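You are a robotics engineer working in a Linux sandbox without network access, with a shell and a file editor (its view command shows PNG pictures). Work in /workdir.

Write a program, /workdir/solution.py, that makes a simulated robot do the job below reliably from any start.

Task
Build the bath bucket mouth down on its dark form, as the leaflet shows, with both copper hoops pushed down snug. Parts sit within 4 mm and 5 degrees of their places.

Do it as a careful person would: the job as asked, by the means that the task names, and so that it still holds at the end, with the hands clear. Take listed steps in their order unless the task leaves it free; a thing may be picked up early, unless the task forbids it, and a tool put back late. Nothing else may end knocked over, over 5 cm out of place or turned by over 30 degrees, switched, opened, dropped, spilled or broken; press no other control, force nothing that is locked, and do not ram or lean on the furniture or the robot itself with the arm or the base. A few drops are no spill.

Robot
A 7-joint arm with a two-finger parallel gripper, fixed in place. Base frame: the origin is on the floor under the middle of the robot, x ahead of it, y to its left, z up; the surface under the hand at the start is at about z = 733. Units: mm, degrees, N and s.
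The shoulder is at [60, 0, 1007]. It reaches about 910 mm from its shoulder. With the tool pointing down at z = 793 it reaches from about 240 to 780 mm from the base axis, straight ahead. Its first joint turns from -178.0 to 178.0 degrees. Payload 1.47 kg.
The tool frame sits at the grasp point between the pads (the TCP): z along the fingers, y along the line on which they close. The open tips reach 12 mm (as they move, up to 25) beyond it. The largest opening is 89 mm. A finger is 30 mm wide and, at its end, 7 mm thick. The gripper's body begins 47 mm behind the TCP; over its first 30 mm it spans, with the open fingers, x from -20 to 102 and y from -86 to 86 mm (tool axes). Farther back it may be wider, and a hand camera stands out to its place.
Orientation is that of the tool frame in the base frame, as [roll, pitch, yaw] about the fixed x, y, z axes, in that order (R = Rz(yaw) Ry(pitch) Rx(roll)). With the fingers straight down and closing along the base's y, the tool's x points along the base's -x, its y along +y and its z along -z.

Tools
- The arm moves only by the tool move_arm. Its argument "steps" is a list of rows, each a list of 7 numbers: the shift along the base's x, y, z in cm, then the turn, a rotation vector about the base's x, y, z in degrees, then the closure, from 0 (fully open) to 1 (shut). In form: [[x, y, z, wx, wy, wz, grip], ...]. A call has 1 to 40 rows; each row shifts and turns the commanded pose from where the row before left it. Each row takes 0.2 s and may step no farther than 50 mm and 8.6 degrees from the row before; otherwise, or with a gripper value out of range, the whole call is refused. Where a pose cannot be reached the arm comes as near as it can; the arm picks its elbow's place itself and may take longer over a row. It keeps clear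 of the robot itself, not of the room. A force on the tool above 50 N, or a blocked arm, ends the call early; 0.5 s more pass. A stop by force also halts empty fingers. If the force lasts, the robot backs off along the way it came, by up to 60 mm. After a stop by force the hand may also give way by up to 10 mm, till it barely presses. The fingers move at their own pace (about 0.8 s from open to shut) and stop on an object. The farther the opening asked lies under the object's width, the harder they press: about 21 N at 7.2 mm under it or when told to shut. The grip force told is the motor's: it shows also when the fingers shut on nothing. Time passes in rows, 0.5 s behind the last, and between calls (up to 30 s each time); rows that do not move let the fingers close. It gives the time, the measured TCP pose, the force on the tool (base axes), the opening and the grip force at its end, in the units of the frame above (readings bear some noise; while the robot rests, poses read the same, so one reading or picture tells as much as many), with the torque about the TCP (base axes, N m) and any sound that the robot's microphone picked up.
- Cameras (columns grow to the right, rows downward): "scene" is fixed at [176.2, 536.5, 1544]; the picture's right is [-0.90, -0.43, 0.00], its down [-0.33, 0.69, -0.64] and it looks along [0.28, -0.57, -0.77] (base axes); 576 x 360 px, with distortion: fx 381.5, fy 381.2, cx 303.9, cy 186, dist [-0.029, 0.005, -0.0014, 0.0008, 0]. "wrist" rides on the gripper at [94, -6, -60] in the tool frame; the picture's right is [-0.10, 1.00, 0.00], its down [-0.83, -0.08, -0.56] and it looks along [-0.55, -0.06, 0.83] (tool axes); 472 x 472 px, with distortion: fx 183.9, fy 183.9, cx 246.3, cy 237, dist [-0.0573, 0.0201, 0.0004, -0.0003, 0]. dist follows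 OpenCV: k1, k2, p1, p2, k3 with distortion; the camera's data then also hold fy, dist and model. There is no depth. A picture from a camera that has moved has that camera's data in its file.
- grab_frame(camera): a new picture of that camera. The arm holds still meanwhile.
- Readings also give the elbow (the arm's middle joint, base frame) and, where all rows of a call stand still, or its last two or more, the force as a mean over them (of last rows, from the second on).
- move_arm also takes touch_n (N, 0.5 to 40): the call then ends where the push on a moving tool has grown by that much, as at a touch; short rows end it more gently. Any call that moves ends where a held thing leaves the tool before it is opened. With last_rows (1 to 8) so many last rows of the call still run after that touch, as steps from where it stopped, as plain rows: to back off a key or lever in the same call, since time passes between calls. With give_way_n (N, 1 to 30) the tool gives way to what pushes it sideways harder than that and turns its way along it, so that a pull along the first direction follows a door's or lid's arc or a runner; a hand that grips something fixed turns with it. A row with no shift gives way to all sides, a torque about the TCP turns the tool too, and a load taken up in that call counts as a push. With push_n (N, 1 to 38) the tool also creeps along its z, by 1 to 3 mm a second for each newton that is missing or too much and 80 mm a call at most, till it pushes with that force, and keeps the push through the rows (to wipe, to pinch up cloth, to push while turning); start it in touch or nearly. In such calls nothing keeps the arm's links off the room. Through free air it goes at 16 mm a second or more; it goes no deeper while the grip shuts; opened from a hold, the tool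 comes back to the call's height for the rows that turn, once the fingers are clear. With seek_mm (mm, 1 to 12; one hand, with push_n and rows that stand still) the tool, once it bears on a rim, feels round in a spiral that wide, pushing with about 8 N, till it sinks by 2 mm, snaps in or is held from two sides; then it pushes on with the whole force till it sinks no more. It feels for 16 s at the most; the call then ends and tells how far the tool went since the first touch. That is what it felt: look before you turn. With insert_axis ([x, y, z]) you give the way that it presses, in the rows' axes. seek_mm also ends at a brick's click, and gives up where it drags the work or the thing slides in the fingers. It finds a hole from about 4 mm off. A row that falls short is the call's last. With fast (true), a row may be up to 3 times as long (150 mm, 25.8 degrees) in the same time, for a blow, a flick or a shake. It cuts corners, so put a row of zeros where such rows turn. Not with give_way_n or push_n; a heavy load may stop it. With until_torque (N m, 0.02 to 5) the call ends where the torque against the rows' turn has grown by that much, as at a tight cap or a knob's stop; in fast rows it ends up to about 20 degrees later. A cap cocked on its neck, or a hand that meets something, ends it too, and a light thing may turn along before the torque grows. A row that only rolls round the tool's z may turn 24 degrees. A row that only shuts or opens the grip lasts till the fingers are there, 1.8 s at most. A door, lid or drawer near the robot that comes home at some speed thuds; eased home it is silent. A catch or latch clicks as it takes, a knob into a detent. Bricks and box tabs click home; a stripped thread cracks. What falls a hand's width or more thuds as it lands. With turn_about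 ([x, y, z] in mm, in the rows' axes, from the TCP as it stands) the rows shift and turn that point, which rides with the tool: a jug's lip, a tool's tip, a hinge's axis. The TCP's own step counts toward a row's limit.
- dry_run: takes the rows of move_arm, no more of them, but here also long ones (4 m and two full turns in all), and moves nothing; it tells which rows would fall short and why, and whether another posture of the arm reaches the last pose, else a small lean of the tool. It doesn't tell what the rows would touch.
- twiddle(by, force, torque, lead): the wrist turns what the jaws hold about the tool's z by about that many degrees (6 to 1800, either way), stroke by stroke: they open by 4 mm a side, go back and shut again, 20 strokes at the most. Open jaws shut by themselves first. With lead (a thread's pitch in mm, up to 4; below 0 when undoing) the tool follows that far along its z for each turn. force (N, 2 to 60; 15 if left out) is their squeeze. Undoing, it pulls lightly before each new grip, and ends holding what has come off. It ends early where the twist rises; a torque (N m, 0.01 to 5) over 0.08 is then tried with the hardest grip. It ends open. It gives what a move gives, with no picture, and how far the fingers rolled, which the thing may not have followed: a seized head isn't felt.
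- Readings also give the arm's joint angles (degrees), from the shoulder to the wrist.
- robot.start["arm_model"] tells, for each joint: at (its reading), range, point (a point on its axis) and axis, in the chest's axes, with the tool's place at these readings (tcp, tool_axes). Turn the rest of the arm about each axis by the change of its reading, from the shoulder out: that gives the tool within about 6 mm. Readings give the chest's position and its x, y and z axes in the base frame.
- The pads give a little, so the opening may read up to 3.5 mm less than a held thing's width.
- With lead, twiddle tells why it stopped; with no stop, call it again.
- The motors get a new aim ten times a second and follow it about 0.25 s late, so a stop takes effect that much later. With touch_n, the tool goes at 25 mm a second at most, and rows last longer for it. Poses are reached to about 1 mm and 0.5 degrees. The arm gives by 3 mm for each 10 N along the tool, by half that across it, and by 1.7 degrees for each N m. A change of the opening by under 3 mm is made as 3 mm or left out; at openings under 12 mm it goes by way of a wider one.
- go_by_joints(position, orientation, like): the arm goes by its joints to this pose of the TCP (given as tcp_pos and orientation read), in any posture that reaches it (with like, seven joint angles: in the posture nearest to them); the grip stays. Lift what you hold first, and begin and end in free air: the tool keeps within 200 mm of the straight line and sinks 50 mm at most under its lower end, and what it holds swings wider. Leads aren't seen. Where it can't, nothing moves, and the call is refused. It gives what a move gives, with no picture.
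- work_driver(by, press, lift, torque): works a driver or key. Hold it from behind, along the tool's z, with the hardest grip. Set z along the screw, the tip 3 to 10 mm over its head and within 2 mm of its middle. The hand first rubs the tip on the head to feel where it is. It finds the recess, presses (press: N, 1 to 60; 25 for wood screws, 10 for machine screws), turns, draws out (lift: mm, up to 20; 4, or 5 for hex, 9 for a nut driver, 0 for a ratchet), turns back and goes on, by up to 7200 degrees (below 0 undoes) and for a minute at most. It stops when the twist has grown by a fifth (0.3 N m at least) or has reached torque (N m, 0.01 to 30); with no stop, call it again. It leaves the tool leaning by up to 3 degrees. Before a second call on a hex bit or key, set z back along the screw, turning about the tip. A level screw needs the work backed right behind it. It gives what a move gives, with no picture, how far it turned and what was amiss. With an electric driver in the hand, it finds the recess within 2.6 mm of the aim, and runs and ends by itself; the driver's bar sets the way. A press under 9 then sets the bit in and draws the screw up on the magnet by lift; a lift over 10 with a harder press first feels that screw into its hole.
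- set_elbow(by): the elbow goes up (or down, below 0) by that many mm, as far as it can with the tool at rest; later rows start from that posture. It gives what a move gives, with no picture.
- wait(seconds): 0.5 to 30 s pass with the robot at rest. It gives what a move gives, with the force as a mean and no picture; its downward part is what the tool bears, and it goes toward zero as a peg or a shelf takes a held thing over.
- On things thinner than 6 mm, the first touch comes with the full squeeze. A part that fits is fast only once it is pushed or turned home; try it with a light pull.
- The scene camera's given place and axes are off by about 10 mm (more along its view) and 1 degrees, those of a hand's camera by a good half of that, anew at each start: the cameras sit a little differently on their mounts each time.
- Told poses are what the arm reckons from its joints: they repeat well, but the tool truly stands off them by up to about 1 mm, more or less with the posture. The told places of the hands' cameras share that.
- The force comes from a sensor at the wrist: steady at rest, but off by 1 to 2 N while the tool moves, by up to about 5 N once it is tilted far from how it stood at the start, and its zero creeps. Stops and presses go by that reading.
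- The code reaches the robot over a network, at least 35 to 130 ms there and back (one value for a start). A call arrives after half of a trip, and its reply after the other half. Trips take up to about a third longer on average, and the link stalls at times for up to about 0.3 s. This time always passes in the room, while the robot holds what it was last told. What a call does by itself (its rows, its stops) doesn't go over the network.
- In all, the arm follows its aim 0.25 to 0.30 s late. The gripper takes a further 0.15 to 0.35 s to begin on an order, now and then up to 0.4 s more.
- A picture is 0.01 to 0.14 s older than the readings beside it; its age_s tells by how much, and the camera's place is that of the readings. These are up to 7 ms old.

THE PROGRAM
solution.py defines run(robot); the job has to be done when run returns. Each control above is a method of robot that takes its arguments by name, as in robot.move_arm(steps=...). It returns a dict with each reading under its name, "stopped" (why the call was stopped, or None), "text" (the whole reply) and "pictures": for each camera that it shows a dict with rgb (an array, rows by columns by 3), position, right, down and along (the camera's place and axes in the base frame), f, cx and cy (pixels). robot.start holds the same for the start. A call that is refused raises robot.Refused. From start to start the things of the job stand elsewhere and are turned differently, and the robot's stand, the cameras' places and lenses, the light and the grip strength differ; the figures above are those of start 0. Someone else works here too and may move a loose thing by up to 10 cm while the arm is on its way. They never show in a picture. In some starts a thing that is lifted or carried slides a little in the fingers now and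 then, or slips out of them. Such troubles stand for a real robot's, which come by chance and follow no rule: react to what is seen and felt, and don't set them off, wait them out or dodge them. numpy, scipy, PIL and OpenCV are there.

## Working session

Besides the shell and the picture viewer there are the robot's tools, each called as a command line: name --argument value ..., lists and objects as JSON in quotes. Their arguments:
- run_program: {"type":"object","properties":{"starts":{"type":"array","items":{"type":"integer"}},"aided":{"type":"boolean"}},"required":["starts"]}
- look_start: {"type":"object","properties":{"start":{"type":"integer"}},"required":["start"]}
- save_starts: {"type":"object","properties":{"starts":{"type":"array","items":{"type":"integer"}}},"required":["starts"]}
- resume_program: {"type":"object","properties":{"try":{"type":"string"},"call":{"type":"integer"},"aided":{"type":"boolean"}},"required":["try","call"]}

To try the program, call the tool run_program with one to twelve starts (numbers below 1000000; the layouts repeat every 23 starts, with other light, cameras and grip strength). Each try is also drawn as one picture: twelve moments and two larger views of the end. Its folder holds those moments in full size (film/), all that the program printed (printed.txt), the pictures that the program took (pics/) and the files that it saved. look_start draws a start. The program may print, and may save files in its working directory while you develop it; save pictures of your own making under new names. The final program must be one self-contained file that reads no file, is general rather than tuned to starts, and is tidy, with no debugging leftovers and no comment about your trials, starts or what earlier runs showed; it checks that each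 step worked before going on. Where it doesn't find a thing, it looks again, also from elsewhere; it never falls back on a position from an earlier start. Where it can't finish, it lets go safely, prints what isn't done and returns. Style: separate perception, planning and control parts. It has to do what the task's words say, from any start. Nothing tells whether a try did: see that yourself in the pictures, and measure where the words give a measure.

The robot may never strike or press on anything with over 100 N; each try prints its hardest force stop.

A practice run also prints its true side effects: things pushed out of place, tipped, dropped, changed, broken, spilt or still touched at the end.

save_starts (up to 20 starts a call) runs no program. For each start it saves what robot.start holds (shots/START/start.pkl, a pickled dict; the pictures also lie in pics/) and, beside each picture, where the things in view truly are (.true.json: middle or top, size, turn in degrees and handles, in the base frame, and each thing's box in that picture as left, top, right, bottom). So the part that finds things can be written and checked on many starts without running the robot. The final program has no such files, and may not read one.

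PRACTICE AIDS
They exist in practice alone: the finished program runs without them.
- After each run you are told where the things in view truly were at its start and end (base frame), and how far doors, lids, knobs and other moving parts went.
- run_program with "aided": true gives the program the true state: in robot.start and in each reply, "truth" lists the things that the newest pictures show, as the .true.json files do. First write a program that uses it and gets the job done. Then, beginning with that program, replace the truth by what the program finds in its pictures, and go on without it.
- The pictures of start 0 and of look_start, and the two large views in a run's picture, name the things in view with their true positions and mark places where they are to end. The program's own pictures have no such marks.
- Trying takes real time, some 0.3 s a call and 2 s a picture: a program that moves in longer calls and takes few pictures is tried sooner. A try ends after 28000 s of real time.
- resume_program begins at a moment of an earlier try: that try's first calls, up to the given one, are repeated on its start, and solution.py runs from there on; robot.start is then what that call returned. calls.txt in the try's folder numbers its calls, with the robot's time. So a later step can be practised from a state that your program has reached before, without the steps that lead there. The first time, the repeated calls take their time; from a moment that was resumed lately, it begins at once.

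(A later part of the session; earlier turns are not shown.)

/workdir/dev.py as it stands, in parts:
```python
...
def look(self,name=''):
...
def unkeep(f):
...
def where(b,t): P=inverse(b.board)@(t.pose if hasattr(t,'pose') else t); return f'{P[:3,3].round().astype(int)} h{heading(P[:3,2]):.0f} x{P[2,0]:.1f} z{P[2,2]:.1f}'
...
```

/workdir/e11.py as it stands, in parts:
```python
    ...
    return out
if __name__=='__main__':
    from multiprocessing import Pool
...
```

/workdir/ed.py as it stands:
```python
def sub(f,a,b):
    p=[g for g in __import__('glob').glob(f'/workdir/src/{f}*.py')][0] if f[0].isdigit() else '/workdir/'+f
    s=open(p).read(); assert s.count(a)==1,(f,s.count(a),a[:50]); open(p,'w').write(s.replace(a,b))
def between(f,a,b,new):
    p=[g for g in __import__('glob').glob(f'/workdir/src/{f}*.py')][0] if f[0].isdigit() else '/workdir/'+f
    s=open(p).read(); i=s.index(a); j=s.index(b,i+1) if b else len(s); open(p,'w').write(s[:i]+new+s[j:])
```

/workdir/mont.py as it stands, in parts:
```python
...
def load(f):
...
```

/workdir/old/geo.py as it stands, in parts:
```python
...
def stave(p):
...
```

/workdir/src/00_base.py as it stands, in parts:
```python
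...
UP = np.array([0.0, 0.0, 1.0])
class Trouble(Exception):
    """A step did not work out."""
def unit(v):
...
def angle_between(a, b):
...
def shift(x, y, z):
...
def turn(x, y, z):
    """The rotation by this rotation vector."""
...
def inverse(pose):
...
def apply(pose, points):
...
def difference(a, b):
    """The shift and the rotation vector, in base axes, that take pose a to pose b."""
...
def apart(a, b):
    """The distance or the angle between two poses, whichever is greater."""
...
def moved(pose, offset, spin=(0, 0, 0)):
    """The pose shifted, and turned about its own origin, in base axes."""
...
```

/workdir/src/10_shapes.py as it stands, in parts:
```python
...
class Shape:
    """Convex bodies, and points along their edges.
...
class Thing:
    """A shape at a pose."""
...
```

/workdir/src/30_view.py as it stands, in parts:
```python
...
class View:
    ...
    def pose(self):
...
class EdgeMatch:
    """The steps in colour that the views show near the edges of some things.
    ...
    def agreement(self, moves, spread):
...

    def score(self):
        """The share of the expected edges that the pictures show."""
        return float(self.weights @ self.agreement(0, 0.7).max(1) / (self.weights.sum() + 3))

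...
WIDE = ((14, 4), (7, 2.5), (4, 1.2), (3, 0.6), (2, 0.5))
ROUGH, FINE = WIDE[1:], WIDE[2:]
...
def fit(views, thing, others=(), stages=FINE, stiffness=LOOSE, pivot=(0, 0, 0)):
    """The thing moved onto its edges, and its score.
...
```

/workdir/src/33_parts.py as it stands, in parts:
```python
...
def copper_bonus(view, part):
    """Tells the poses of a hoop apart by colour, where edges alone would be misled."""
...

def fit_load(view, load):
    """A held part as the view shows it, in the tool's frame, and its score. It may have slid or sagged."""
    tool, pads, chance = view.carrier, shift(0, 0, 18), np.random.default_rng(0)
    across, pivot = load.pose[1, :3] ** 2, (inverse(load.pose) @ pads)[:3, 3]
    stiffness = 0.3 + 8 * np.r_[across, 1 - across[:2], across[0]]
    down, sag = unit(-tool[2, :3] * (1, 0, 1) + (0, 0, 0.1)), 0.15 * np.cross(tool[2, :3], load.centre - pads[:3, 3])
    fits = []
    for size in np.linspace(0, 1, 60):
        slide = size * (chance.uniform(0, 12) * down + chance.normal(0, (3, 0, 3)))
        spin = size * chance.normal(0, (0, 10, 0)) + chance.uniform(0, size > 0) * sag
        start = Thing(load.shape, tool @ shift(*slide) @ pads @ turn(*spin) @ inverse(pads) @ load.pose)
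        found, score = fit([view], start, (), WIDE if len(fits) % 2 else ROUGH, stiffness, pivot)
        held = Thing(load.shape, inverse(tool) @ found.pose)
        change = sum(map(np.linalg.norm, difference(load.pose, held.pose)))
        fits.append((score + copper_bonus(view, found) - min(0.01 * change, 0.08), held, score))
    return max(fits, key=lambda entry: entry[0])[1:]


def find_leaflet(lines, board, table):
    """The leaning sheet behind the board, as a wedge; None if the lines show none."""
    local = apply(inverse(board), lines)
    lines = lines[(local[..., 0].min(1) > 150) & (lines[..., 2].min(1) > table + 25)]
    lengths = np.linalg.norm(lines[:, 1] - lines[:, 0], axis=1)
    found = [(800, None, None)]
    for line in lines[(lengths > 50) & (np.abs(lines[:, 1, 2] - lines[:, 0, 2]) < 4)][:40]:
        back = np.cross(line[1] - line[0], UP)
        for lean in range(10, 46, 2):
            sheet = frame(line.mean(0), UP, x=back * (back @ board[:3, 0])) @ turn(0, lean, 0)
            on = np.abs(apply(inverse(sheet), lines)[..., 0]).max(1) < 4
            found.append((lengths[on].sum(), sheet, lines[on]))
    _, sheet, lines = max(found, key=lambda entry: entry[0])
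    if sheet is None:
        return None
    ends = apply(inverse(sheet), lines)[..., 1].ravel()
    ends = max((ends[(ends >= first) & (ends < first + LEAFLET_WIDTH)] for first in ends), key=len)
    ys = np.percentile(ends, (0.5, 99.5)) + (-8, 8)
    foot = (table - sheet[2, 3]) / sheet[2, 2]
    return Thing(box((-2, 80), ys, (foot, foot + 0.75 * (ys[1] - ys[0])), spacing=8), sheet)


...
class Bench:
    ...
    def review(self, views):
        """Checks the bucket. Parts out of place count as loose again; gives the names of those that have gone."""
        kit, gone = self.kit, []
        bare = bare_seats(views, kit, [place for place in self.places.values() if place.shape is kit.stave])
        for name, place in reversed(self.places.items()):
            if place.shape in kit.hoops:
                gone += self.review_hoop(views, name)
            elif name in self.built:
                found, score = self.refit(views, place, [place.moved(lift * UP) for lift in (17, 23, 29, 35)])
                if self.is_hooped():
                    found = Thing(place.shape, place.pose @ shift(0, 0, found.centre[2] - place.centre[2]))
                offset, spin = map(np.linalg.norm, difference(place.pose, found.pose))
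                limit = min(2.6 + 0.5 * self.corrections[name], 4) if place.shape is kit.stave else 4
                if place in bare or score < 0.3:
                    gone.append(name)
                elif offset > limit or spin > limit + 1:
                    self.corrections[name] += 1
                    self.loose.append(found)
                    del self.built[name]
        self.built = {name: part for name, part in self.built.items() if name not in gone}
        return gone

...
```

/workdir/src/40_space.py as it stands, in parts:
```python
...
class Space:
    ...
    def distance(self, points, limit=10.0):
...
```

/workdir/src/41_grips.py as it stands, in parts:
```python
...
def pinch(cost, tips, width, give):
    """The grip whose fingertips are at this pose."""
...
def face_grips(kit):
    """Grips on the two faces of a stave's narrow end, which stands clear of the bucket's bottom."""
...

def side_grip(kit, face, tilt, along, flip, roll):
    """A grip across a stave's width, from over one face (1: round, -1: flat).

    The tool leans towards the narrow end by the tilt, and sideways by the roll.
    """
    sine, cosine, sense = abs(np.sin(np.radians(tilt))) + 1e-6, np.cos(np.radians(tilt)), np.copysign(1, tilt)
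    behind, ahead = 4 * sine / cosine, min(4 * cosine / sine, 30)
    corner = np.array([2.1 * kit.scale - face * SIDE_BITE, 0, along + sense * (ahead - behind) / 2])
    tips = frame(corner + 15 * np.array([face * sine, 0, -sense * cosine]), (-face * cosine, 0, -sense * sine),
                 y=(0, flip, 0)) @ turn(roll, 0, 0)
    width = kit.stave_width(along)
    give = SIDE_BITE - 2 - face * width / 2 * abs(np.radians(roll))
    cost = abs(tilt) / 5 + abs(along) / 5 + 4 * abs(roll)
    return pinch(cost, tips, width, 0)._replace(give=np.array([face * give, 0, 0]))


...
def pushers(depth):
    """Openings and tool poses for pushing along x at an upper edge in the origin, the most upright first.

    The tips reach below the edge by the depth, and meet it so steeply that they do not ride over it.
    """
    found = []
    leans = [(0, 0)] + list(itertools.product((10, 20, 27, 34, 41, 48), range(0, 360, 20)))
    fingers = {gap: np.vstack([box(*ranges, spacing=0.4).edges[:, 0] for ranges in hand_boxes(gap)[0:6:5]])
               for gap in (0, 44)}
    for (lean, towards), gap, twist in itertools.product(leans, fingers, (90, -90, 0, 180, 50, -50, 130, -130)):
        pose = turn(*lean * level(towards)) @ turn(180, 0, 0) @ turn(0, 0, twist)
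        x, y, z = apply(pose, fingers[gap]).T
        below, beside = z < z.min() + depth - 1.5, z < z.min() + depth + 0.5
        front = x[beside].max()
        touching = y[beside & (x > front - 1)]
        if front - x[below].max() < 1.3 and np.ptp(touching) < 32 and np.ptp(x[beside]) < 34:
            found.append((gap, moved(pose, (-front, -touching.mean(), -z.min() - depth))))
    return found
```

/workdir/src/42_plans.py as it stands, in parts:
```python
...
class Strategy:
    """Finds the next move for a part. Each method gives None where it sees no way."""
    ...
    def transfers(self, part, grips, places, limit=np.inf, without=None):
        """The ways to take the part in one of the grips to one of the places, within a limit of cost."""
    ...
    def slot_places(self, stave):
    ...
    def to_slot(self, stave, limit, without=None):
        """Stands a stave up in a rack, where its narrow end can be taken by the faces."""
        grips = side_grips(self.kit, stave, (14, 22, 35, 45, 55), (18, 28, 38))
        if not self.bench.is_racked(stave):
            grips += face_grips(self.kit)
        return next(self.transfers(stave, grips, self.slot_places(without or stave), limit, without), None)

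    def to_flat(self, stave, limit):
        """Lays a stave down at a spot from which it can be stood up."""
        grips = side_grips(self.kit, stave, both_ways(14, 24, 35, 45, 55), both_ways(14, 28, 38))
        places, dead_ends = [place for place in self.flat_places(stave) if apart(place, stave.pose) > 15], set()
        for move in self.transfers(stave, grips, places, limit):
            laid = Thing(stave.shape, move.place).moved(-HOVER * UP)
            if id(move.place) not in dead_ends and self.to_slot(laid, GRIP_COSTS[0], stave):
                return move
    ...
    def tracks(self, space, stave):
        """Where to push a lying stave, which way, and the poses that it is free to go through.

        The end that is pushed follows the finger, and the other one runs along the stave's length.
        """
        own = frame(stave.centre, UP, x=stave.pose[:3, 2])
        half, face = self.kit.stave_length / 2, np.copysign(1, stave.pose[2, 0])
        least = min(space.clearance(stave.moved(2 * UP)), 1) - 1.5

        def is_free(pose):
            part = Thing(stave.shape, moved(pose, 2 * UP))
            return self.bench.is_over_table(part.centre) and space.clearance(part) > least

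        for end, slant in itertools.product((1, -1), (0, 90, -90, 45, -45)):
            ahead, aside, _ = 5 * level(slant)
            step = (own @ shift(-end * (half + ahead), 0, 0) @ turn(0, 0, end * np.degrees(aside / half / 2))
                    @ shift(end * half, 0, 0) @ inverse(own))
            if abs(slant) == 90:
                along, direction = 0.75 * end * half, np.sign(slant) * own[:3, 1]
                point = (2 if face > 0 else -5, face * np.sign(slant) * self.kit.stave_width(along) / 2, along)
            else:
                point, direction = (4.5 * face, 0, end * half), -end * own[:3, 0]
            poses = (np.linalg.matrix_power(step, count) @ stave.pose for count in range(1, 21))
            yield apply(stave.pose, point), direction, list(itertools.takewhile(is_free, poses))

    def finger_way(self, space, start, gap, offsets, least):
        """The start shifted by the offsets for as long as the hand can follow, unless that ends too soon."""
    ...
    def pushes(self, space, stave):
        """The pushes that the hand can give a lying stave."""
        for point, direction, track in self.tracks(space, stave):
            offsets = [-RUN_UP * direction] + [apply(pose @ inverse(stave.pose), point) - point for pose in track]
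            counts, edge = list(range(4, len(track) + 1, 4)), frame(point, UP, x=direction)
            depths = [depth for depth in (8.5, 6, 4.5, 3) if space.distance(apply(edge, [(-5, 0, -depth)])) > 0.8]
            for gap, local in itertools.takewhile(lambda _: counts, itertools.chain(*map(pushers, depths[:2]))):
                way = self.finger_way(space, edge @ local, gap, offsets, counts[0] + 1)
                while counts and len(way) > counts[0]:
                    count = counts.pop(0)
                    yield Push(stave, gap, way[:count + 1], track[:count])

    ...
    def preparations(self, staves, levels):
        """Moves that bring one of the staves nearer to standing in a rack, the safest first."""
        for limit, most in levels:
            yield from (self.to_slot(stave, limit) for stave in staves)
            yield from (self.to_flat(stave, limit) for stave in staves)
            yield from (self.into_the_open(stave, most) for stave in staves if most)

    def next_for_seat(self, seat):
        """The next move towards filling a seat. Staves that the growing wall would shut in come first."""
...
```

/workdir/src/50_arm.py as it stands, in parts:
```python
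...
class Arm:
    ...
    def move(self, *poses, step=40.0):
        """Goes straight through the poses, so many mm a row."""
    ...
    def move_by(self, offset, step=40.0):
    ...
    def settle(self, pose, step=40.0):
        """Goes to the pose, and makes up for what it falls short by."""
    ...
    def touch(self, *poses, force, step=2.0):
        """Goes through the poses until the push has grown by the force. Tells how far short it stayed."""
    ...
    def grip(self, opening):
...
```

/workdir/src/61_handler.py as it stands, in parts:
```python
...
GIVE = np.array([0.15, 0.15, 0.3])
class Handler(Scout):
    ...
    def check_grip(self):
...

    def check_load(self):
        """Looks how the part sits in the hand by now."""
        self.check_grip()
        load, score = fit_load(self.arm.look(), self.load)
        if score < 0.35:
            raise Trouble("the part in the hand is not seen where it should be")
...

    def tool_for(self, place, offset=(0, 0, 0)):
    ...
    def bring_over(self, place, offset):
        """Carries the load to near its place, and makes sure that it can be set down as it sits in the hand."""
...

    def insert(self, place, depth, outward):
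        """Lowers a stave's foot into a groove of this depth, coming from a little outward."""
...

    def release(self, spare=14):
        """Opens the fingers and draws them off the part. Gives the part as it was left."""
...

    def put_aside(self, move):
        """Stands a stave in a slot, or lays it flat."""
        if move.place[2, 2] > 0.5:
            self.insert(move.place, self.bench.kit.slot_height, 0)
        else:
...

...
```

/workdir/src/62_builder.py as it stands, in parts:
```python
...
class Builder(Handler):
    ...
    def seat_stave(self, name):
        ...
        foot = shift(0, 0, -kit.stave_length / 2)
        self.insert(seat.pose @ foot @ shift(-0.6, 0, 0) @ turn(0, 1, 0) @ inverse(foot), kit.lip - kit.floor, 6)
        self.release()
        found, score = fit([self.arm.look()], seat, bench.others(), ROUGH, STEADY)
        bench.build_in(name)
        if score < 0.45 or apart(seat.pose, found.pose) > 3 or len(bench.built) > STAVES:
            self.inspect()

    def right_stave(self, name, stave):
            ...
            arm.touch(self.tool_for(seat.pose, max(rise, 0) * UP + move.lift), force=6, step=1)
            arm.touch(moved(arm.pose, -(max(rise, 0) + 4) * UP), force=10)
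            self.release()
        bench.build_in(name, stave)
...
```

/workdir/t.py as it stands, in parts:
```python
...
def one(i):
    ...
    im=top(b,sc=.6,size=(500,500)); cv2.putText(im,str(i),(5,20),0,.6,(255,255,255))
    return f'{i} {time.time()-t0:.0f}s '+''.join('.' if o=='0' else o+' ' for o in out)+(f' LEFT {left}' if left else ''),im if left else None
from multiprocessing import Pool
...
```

```bash
cd /workdir && python - <<'E'
from ed import *
# 1. scoring of a held stave
sub('30','''    def score(self):
        """The share of the expected edges that the pictures show."""
        return float(self.weights @ self.agreement(0, 0.7).max(1) / (self.weights.sum() + 3))''',
'''    def score(self, spread=0.7):
        """The share of the expected edges that the pictures show."""
        return float(self.weights @ self.agreement(0, spread).max(1) / (self.weights.sum() + 3))''')
between('33','def fit_load(','def find_leaflet','''def fit_load(view, load, felt=False):
    """A held part as the view shows it, in the tool's frame, and its score.

    It may have sagged or slid, but not along its length if that has just been felt. Of a stave that is
    seen edge-on only the short edges between the pads tell this, so they are rated on their own.
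    """
    tool, pads, chance = view.carrier, shift(0, 0, 18), np.random.default_rng(0)
    across, pivot = load.pose[1, :3] ** 2, (inverse(load.pose) @ pads)[:3, 3]
    stiffness = 0.3 + 8 * np.r_[across + 5 * felt * UP, 1 - across[:2], across[0]]
    down, sag = unit(-tool[2, :3] * (1, 0, 1) + (0, 0, 0.1)), 0.15 * np.cross(tool[2, :3], load.centre - pads[:3, 3])
    short = np.abs(unit(load.shape.edges[:, 1]) @ load.pose[1, :3]) > 0.9
    ends, fits = Shape(load.shape.hulls, load.shape.edges[short]), []
    for size in np.linspace(0, 1, 60):
        slide = size * (chance.uniform(0, 12) * down + chance.normal(0, (3, 0, 3)))
        slide -= felt * (slide @ load.pose[:3, 2]) * load.pose[:3, 2]
        spin = size * chance.normal(0, (0, 10, 0)) + chance.uniform(0, size > 0) * sag
        start = Thing(load.shape, tool @ shift(*slide) @ pads @ turn(*spin) @ inverse(pads) @ load.pose)
        found, score = fit([view], start, (), WIDE if len(fits) % 2 else ROUGH, stiffness, pivot)
        held, rating = Thing(load.shape, inverse(tool) @ found.pose), score + copper_bonus(view, found)
        if short.mean() < 0.06:
            whole, tips = (EdgeMatch([view], [part], (), 3).score(1.3) for part in (found, Thing(ends, found.pose)))
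            rating = whole + 0.45 * tips + 0.02 * min((held.centre - load.centre) @ down + 0.5, 0)
        change = sum(map(np.linalg.norm, difference(load.pose, held.pose)))
        fits.append((rating - min(0.01 * change, 0.09), held, score))
    return max(fits, key=lambda entry: entry[0])[1:]


''')
# 2. feeling the foot
sub('61','''    def check_load(self):
''','''    def check_load(self, felt=False):
''')
sub('61','fit_load(self.arm.look(), self.load)','fit_load(self.arm.look(), self.load, felt)')
between('61','    def insert(self','    def release(self','''    def feel_foot(self, perch):
        """Touches a stave down at a place, to learn how far it has slid along its length."""
        arm, contact = self.arm, self.tool_for(perch)
        arm.touch(moved(contact, 12 * UP), force=4, step=4)
        felt = 1.5 < arm.touch(moved(contact, -6 * UP), force=3, step=0.8) < 17
        if felt:
            self.load = Thing(self.load.shape, self.load.pose @ shift(0, 0, contact[2, 3] - arm.pose[2, 3]))
        arm.move_by(12 * UP, step=6)
        self.check_load(felt)

    def insert(self, place, depth, outward):
        """Lowers a stave's foot into a groove of this depth, coming from a little outward.

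        Tells whether that went smoothly.
        """
        arm, across, gripped = self.arm, unit(place[:3, 0] * (1, 1, 0)), self.load
        self.bring_over(place, (depth + 25) * UP + 2 * outward * across)
        smooth = apart(gripped.pose, self.load.pose) < 1.6
        for error in (0, 0, -1.2, 1.2, -2.4, 2.4):
            if outward and not smooth:
                self.feel_foot(moved(place, depth * UP + 2 * outward * across))
            entry = moved(place, (depth + 7) * UP + error * across)
            if arm.touch(self.tool_for(entry, outward * across), self.tool_for(entry), force=4, step=4) < 2.5:
                self.check_load()
                arm.settle(self.tool_for(entry), step=3)
                if arm.touch(self.tool_for(entry, -(depth + 8) * UP), force=5, step=1.5) < 1 + 0.55 * depth:
                    self.check_grip()
                    return smooth
            arm.move_by(12 * UP + outward * across, step=8)
            self.check_load()
            smooth = False
        raise Trouble("a stave's foot did not go into its groove")

''')
sub('61','if move.place[2, 2] > 0.5:','if abs(move.place[2, 2]) > 0.5:')
sub('62','''        self.insert(seat.pose @ foot @ shift(-0.6, 0, 0) @ turn(0, 1, 0) @ inverse(foot), kit.lip - kit.floor, 6)
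''','''        place = seat.pose @ foot @ shift(-0.6, 0, 0) @ turn(0, 1, 0) @ inverse(foot)
        smooth = self.insert(place, kit.lip - kit.floor, 6)
''')
sub('62','if score < 0.45 or apart','if not smooth or score < 0.45 or apart')
# 4. the bottom, and the preload
sub('62','''            arm.touch(moved(arm.pose, -(max(rise, 0) + 4) * UP), force=10)
''','''            arm.touch(moved(arm.pose, -(max(rise, 0) + 3) * UP), force=10)
            arm.move_by(GIVE * arm.force * UP)
''')
sub('33','''                limit = min(2.6 + 0.5 * self.corrections[name], 4) if place.shape is kit.stave else 4
''','''                limit = min(2.6 + 0.5 * self.corrections[name], 4)
                if place.shape is kit.bottom:
                    limit = 15 if is_walled else 4
''')
sub('33','''gives the names of those that have gone."""
        kit, gone = self.kit, []
''','''gives the names of those that have gone.

        Once the wall is begun, it is left to the staves to centre the bottom.
        """
        kit, gone, is_walled = self.kit, [], len(self.built) > 1
''')
# 5. pushes
sub('41','''    """Openings and tool poses for pushing along x at an upper edge in the origin, the most upright first.

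    The tips reach''','''    """For pushing along x at an upper edge in the origin: openings, tool poses and the widths that touch.

    The most upright come first. The tips reach''')
sub('41',''' below the edge by the depth, and meet it so steeply that they do not ride over it.''',''' below the edge by the depth, and meet it so steeply that they
    do not ride over it.''')
sub('41','-z.min() - depth))))','-z.min() - depth)), np.ptp(touching)))')
sub('42','''                point, direction = (4.5 * face, 0, end * half), -end * own[:3, 0]''','''                point, direction = (4.2 * face, -face * np.sign(slant) * 11, end * half), -end * own[:3, 0]''')
sub('42','''            for gap, local in itertools.takewhile(lambda _: counts, itertools.chain(*map(pushers, depths[:2]))):
                way = self.finger_way(space, edge @ local, gap, offsets, counts[0] + 1)''','''            lever = np.clip((point - stave.centre) @ edge[:3, 1] / 10, -1, 1)
            for gap, local, width in itertools.takewhile(lambda _: counts, itertools.chain(*map(pushers, depths[:2]))):
                way = self.finger_way(space, edge @ shift(0, lever * width / 2, 0) @ local, gap, offsets, counts[0] + 1)''')
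sub('42','''        """The pushes that the hand can give a lying stave."""''','''        """The pushes that the hand can give a lying stave. To turn it, the finger touches with its inner corner."""''')
# 6. edge grips
sub('41','''def side_grip(kit''','''def edge_grips(kit):
    """Grips on a stave's faces from any side, for one that has come to rest on an edge."""
    for tilt, along, flip in itertools.product(range(-165, 181, 15), (36, 20, 0, -20, -36), (90, -90)):
        tips = shift(0, 0, along) @ turn(180 + tilt, 0, 0) @ turn(0, 0, flip) @ shift(0, 0, 3)
        if kit.stave.hulls[0].distance(apply(tips, [(-16, 0, -44), (16, 0, -44)])).min() > 0:
            yield pinch(10 + 8 * abs(np.sin(np.radians(tilt))), tips, kit.stave_thickness, 9)


def side_grip(kit''')
sub('42','''            grips += face_grips(self.kit)
        return next(self.transfers(stave, grips, self.slot_places(without or stave), limit, without), None)
''','''            grips += face_grips(self.kit)
        return next(self.transfers(stave, grips, self.slot_places(without or stave), limit, without), None)

    def off_edge(self, stave, limit):
        """Stands a stave that rests on an edge in a rack, upside down if need be."""
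        if np.abs(stave.pose[2, ::2]).max() > 0.93:
            return None
        places = [place @ turn(flip, 0, 0) for flip in (0, 180) for place in self.slot_places(stave)]
        return next(self.transfers(stave, edge_grips(self.kit), places, limit), None)
''')
sub('42','''            yield from (self.to_flat(stave, limit) for stave in staves)
''','''            yield from (self.to_flat(stave, limit) for stave in staves)
            yield from (self.off_edge(stave, limit) for stave in staves)
''')
E
grep -n -A8 "def in_slot" src/20_kit.py; cat > n.py <<'E'
from lib import *
def show(b,m):
    if m is None: return 'NONE'
    if isinstance(m,Push): return f'PUSH {where(b,m.part)} -> {where(b,m.track[-1])} lean {angle_between(m.way[0][:3,2],-UP):.0f} g{m.opening}'
    return f'pick {where(b,m.part)} c{m.grasp.cost:.0f} w{m.grasp.grip.width:.0f} -> {where(b,m.place)}'
if __name__=='__main__':
  for a in sys.argv[1:]:
    run,c=a.replace('_','_start').split(':'); d,b,pl=unkeep(f'/workdir/runs/{run}/s_{int(c):04d}.pkl'); S=Strategy(pl,b); t0=time.time()
    seat=next(p for n,p in b.places.items() if n not in b.built).pose
    print(a,show(b,S.next_for_seat(seat)),f'{time.time()-t0:.0f}s')
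E
python n.py 039_81:632 039_90:906 039_89:733 039_79:647 039_79:365 039_79:439
```

```text
76:    def in_slot(self, slot, side, lean=6.0):
77-        """A stave that stands in this slot with its round face to the left (1) or right (-1)."""
78-        return shift(*slot) @ turn(0, 0, 90 * side) @ turn(0, -lean, 0) @ shift(0, 0, self.stave_length / 2)
79-
80-    def fixtures(self, board):
81-        """The board with all that is fixed to it."""
82-        return ([Thing(self.board, board), Thing(self.form, board),
83-                 Thing(self.stand_walls, board @ shift(*self.stand))]
84-                + [Thing(self.slot, board @ shift(*slot)) for slot in self.slots])
039_81:632 NONE 55s
039_90:906 pick [ 34 221  22] h-162 x0.2 z-0.0 c16 w10 -> [ 102 -161   49] h90 x0.0 z1.0 1s
039_89:733 PUSH [225 403  -3] h-8 x1.0 z-0.0 -> [300 381  -3] h31 x1.0 z-0.0 lean 20 g0 3s
039_79:647 NONE 6s
039_79:365 PUSH [212 291  -3] h-62 x1.0 z-0.0 -> [239 330  -3] h-7 x1.0 z-0.0 lean 48 g0 3s
039_79:439 PUSH [163 222   3] h-96 x1.0 z0.0 -> [170 282   3] h-96 x1.0 z0.0 lean 10 g0 14s
```

```bash
cd /workdir && wc -l src/*.py && cat src/42_plans.py
```

```text
   112 src/00_base.py
   125 src/10_shapes.py
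   103 src/20_kit.py
   190 src/30_view.py
    76 src/31_board.py
    78 src/32_lines.py
   413 src/33_parts.py
   217 src/40_space.py
   121 src/41_grips.py
   270 src/42_plans.py
    91 src/50_arm.py
   139 src/60_scout.py
   206 src/61_handler.py
   219 src/62_builder.py
  2360 total
# ======================================================================================
# Planning: what to do with which part
# ======================================================================================

# A part is gripped, lifted by the vector `lift` and set down at the pose `place`.
Transfer = collections.namedtuple("Transfer", "part grasp lift place")
# The fingers go along the poses of the `way`, and so push a part through the poses of the `track`.
Push = collections.namedtuple("Push", "part opening way track")

GRIP_COSTS = (20, 32, 70)
EASY_REACH = 490.0
RUN_UP = 2.5
OVERHANG = BOTTOM_DEPTH + 5


def both_ways(*values):
    return [0] + [sign * value for value in values for sign in (1, -1)]


def whereabouts(stave):
    return (*np.round(stave.centre[:2] / 20), round(heading(stave.pose[:3, 2]) / 20))


class Strategy:
    """Finds the next move for a part. Each method gives None where it sees no way."""

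    def __init__(self, planner, bench):
        self.planner, self.bench, self.kit = planner, bench, bench.kit
        self.pushed_from, self.failed_at = [], []

    def doubt(self, pose):
        """The added cost of a pose at which gripping or setting down has gone wrong before."""
        return 15 * sum(apart(pose, failed) < 9 for failed in self.failed_at)

    def way_out(self, space, part):
        """A lift that takes nothing else along."""
        least = min(space.clearance(part), 0) - 1.2
        for way in [UP] + list(unit(UP + 0.4 * level(np.arange(0, 360, 45)))):
            if all(space.clearance(part.moved(lift * way)) > least for lift in np.arange(3, LIFT, 4)):
                return LIFT * way
        return None

    def can_set_down(self, space, load, width, place):
        planner, pose = self.planner, place @ inverse(load.pose)
        above, behind = moved(pose, LIFT * UP), pose @ shift(0, 0, -LIFT)
        return (pose[2, 2] < 0.1 and planner.is_clear(space, [pose, behind], width + 16, margin=1.5, step=LIFT)
                and planner.arm_is_clear(space, planner.kinematics.follow([above, behind, pose]))
                and planner.room(space, above, width, load) > 0)

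    def transfers(self, part, grips, places, limit=np.inf, without=None):
        """The ways to take the part in one of the grips to one of the places, within a limit of cost."""
        space = Space(self.bench.others(part, without))
        lift = self.way_out(space, part)
        grips = [grip for grip in grips if grip.cost < limit and lift is not None]
        found = [grasp._replace(cost=grasp.cost + self.doubt(grasp.pose))
                 for grasp in grasps(self.planner, space, part, grips)]
        found = [grasp for grasp in found if grasp.cost < limit]
        for grasp in sorted(found, key=lambda grasp: grasp.cost + 3 * grasp.cramp)[:25]:
            load = Thing(part.shape, inverse(grasp.pose) @ part.pose)
            for place in places:
                if grasp.cost + self.doubt(place) < limit and self.can_set_down(space, load, grasp.grip.width, place):
                    yield Transfer(part, grasp, lift, place)

    def free_places(self, part, places, least):
        """Those of the places that leave this much room to the other loose parts, the roomiest first."""
        rivals = [other for other in self.bench.loose if other is not part]
        rooms = [min([separation(Thing(part.shape, place), other, 60.0) for other in rivals], default=60)
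                 for place in places]
        return [places[k] for k in np.argsort(np.negative(rooms), kind="stable") if rooms[k] > least]

    def slot_places(self, stave):
        places = [self.bench.board @ self.kit.in_slot(slot, side, 2.0) for slot in self.kit.slots for side in (1, -1)]
        return self.free_places(stave, places, 12)

    def flat_places(self, stave):
        kit, fixed = self.kit, Space(self.bench.fixtures)
        spots = [(*(kit.slots[k] + 15 * level(yaw))[:2], kit.slot_height, yaw)
                 for k in (2, 8, 3, 9, 1, 7, 4, 10) for yaw in (180, 0)]
        spots += [(*kit.slots[k][:2], kit.slot_height, yaw) for k in (2, 3, 8, 9) for yaw in (90, 270)]
        spots += itertools.product((10, -60, -130), (-190, 190, -260, -330, 330), [0], range(0, 360, 45))
        lying = shift(0, 0, kit.stave_thickness / 2) @ turn(0, 90, 0) @ turn(0, 0, 180 * (stave.pose[2, 0] > 0))
        places = [self.bench.board @ shift(x, y, z + HOVER) @ turn(0, 0, yaw) @ lying for x, y, z, yaw in spots]
        return self.free_places(
            stave, [place for place in places if fixed.clearance(Thing(kit.stave, place)) > HOVER - 0.5], 20)

    def for_bottom(self, bottom):
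        """Takes the bottom by its upper side and lays it on the form so far out that the lower finger has room."""
        poses = (bottom.pose @ turn(0, 0, spin) for spin in range(0, 360, 30))
        bottom.pose = max(poses, key=lambda pose: pose[2, 0])
        home = self.bench.places["the bottom"].pose
        places = [home @ turn(0, 0, spin) @ shift(OVERHANG, 0, 0) @ turn(flip, 0, 0)
                  for spin in range(0, 360, 30) for flip in (0, 180)]
        bearing = self.planner.kinematics.bearing(home[:3, 3])
        places.sort(key=lambda place: abs(abs(wrap(heading(-place[:3, 0]) - bearing)) - 65))
        return next(self.transfers(bottom, bottom_grips(self.kit), places), None)

    def nudge(self, offset, spin):
        """For a bottom that is off by this much: the outward normal of a side, a point on it, and how to push.

        A push through the middle shifts the bottom, and a slanting one turns it.
        """
        home = self.bench.places["the bottom"]
        outward = max(level(heading(home.pose[:3, 0]) + np.arange(0, 360, 30)), key=lambda side: side @ offset)
        along = np.cross(UP, outward)
        point = home.centre + offset + self.kit.bottom_apothem * outward
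        if np.linalg.norm(offset) < 3 and abs(spin) > 1.2:
            stroke = 2.3 * np.clip(spin, -6, 6)
            return outward, point, -abs(stroke) * outward - stroke * along
        return outward, point + np.clip(self.kit.bottom_apothem * unit(offset) @ along, -13, 13) * along, -offset

    def for_hoop(self, hoop):
        """Takes a hoop by its wall and lowers it round the bucket until the inner finger is just over the rim."""
        kit, board = self.kit, self.bench.board
        over = board @ shift(0, 0, kit.rim + HOOP_DEPTH + 2 - kit.hoop_height / 2)
        places = [over @ turn(0, 0, spin) for spin in range(0, 360, 30)]
        places.sort(key=lambda place: abs(np.hypot(*apply(place, (kit.hoop_radii[0], 0, 0))[:2]) - EASY_REACH))
        for limit, pose in itertools.product((1, 20), [hoop.pose @ turn(0, 0, spin) for spin in range(0, 360, 20)]):
            hoop.pose = pose
            for move in self.transfers(hoop, hoop_grips(kit, hoop), places, limit):
                return move
        return None

    def dipped(self, move):
        """A hoop's place, tipped down about the fingertips until the hoop nearly meets the wall."""
        kit, hoop = self.kit, move.part.shape
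        hinge = shift(kit.hoop_radii[kit.hoops.index(hoop)], 0, kit.hoop_height / 2 - HOOP_DEPTH)
        for dip, inward in itertools.product(np.arange(14, 0, -0.5), np.arange(0, 8, 0.25)):
            pose = move.place @ shift(-inward, 0, 0) @ hinge @ turn(0, -dip, 0) @ inverse(hinge)
            x, y, z = apply(inverse(self.bench.board) @ pose, hoop.corners).T
            if (np.hypot(x, y) - kit.outer_radius(z)).min() > 1.3:
                return pose
        return move.place

    def again(self, move, part):
        """The same transfer for the part as it has been seen since."""
        return next(self.transfers(part, [move.grasp.grip], [move.place]), None)

    def to_seat(self, stave, seat):
        return next(self.transfers(stave, face_grips(self.kit), [seat]), None)

    def along_wall(self, stave, seat):
        """Takes a stave that stands beside its seat, and barely lifts it."""
        found = grasps(self.planner, Space(self.bench.others(stave)), stave, face_grips(self.kit))
        return next((Transfer(stave, grasp, 1.5 * UP, seat) for grasp in found), None)

    def to_slot(self, stave, limit, without=None):
        """Stands a stave up in a rack, where its narrow end can be taken by the faces."""
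        grips = side_grips(self.kit, stave, (14, 22, 35, 45, 55), (18, 28, 38))
        if not self.bench.is_racked(stave):
            grips += face_grips(self.kit)
        return next(self.transfers(stave, grips, self.slot_places(without or stave), limit, without), None)

    def off_edge(self, stave, limit):
        """Stands a stave that rests on an edge in a rack, upside down if need be."""
        if np.abs(stave.pose[2, ::2]).max() > 0.93:
            return None
        places = [place @ turn(flip, 0, 0) for flip in (0, 180) for place in self.slot_places(stave)]
        return next(self.transfers(stave, edge_grips(self.kit), places, limit), None)

    def to_flat(self, stave, limit):
        """Lays a stave down at a spot from which it can be stood up."""
        grips = side_grips(self.kit, stave, both_ways(14, 24, 35, 45, 55), both_ways(14, 28, 38))
        places, dead_ends = [place for place in self.flat_places(stave) if apart(place, stave.pose) > 15], set()
        for move in self.transfers(stave, grips, places, limit):
            laid = Thing(stave.shape, move.place).moved(-HOVER * UP)
            if id(move.place) not in dead_ends and self.to_slot(laid, GRIP_COSTS[0], stave):
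                return move
            dead_ends.add(id(move.place))
        return None

    def is_open(self, space, stave):
        """Whether there is a good grip on a lying stave."""
        grips = side_grips(self.kit, stave, both_ways(14, 24, 35, 45), both_ways(14, 28))
        good = grasps(self.planner, space, stave, [grip for grip in grips if grip.cost < GRIP_COSTS[0]])
        return any(grasp.cost < GRIP_COSTS[0] for grasp in good) and self.way_out(space, stave) is not None

    def tracks(self, space, stave):
        """Where to push a lying stave, which way, and the poses that it is free to go through.

        The end that is pushed follows the finger, and the other one runs along the stave's length.
        """
        own = frame(stave.centre, UP, x=stave.pose[:3, 2])
        half, face = self.kit.stave_length / 2, np.copysign(1, stave.pose[2, 0])
        least = min(space.clearance(stave.moved(2 * UP)), 1) - 1.5

        def is_free(pose):
            part = Thing(stave.shape, moved(pose, 2 * UP))
            return self.bench.is_over_table(part.centre) and space.clearance(part) > least

        for end, slant in itertools.product((1, -1), (0, 90, -90, 45, -45)):
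            ahead, aside, _ = 5 * level(slant)
            step = (own @ shift(-end * (half + ahead), 0, 0) @ turn(0, 0, end * np.degrees(aside / half / 2))
                    @ shift(end * half, 0, 0) @ inverse(own))
            if abs(slant) == 90:
                along, direction = 0.75 * end * half, np.sign(slant) * own[:3, 1]
                point = (2 if face > 0 else -5, face * np.sign(slant) * self.kit.stave_width(along) / 2, along)
            else:
                point, direction = (4.2 * face, -face * np.sign(slant) * 11, end * half), -end * own[:3, 0]
            poses = (np.linalg.matrix_power(step, count) @ stave.pose for count in range(1, 21))
            yield apply(stave.pose, point), direction, list(itertools.takewhile(is_free, poses))

    def finger_way(self, space, start, gap, offsets, least):
        """The start shifted by the offsets for as long as the hand can follow, unless that ends too soon."""
        planner, kinematics = self.planner, self.planner.kinematics

        def is_free(pose):
            return kinematics.may_reach(pose) and planner.room(space, pose, gap, limit=2) > 0.8

        way = list(itertools.takewhile(is_free, (moved(start, offset) for offset in offsets)))
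        if len(way) < least or not planner.is_clear(space, [way[0], moved(way[0], LIFT * UP)], gap, margin=0.8):
            return []
        joints = kinematics.posture(moved(way[0], LIFT * UP))
        for count, pose in enumerate(way):
            joints = None if joints is None else kinematics.solve(pose, joints)
            if not planner.arm_is_clear(space, joints):
                return way[:count]
        return way

    def pushes(self, space, stave):
        """The pushes that the hand can give a lying stave. To turn it, the finger touches with its inner corner."""
        for point, direction, track in self.tracks(space, stave):
            offsets = [-RUN_UP * direction] + [apply(pose @ inverse(stave.pose), point) - point for pose in track]
            counts, edge = list(range(4, len(track) + 1, 4)), frame(point, UP, x=direction)
            depths = [depth for depth in (8.5, 6, 4.5, 3) if space.distance(apply(edge, [(-5, 0, -depth)])) > 0.8]
            lever = np.clip((point - stave.centre) @ edge[:3, 1] / 10, -1, 1)
            for gap, local, width in itertools.takewhile(lambda _: counts, itertools.chain(*map(pushers, depths[:2]))):
                way = self.finger_way(space, edge @ shift(0, lever * width / 2, 0) @ local, gap, offsets, counts[0] + 1)
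                while counts and len(way) > counts[0]:
                    count = counts.pop(0)
                    yield Push(stave, gap, way[:count + 1], track[:count])

    def into_the_open(self, stave, most):
        """The first of at most so many pushes that bring a stave to where it can be gripped well."""
        space = Space(self.bench.others(stave))
        if abs(stave.pose[2, 2]) > 0.5 or self.is_open(space, stave):
            return None
        queue, seen = [(stave, [])], {whereabouts(part) for part in self.pushed_from + [stave]}
        for part, before in itertools.islice(queue, 40):
            onward = []
            for move in sorted(self.pushes(space, part), key=lambda move: len(move.track)):
                goal, nearly = (self.bench.settled(Thing(stave.shape, move.track[k])) for k in (-1, -3))
                if self.is_open(space, goal) and self.is_open(space, nearly):
                    return (before + [move])[0]
                if whereabouts(goal) not in seen and len(before) + 1 < most:
                    seen.add(whereabouts(goal))
                    onward.append((goal, before + [move]))
            queue += onward[::-1]
        return None

    def preparations(self, staves, levels):
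        """Moves that bring one of the staves nearer to standing in a rack, the safest first."""
        for limit, most in levels:
            yield from (self.to_slot(stave, limit) for stave in staves)
            yield from (self.to_flat(stave, limit) for stave in staves)
            yield from (self.off_edge(stave, limit) for stave in staves)
            yield from (self.into_the_open(stave, most) for stave in staves if most)

    def next_for_seat(self, seat):
        """The next move towards filling a seat. Staves that the growing wall would shut in come first."""
        bench, kit = self.bench, self.kit
        staves = sorted(bench.loose_of(kit.stave), key=lambda stave: -stave.centre[2])
        wall = [part for part in bench.places.values() if part.shape is kit.stave]
        urgent = [stave for stave in staves if np.linalg.norm((stave.centre - bench.board[:3, 3])[:2]) < 165
                  and not self.is_open(Space(bench.fixtures + wall), stave)]
        moves = itertools.chain(
            (self.to_seat(stave, seat) for stave in urgent), self.preparations(urgent, zip(GRIP_COSTS, (0, 1))),
            (self.to_seat(stave, seat) for stave in staves), self.preparations(staves, zip(GRIP_COSTS, (0, 1, 3))))
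        return next(filter(None, moves), None)
```

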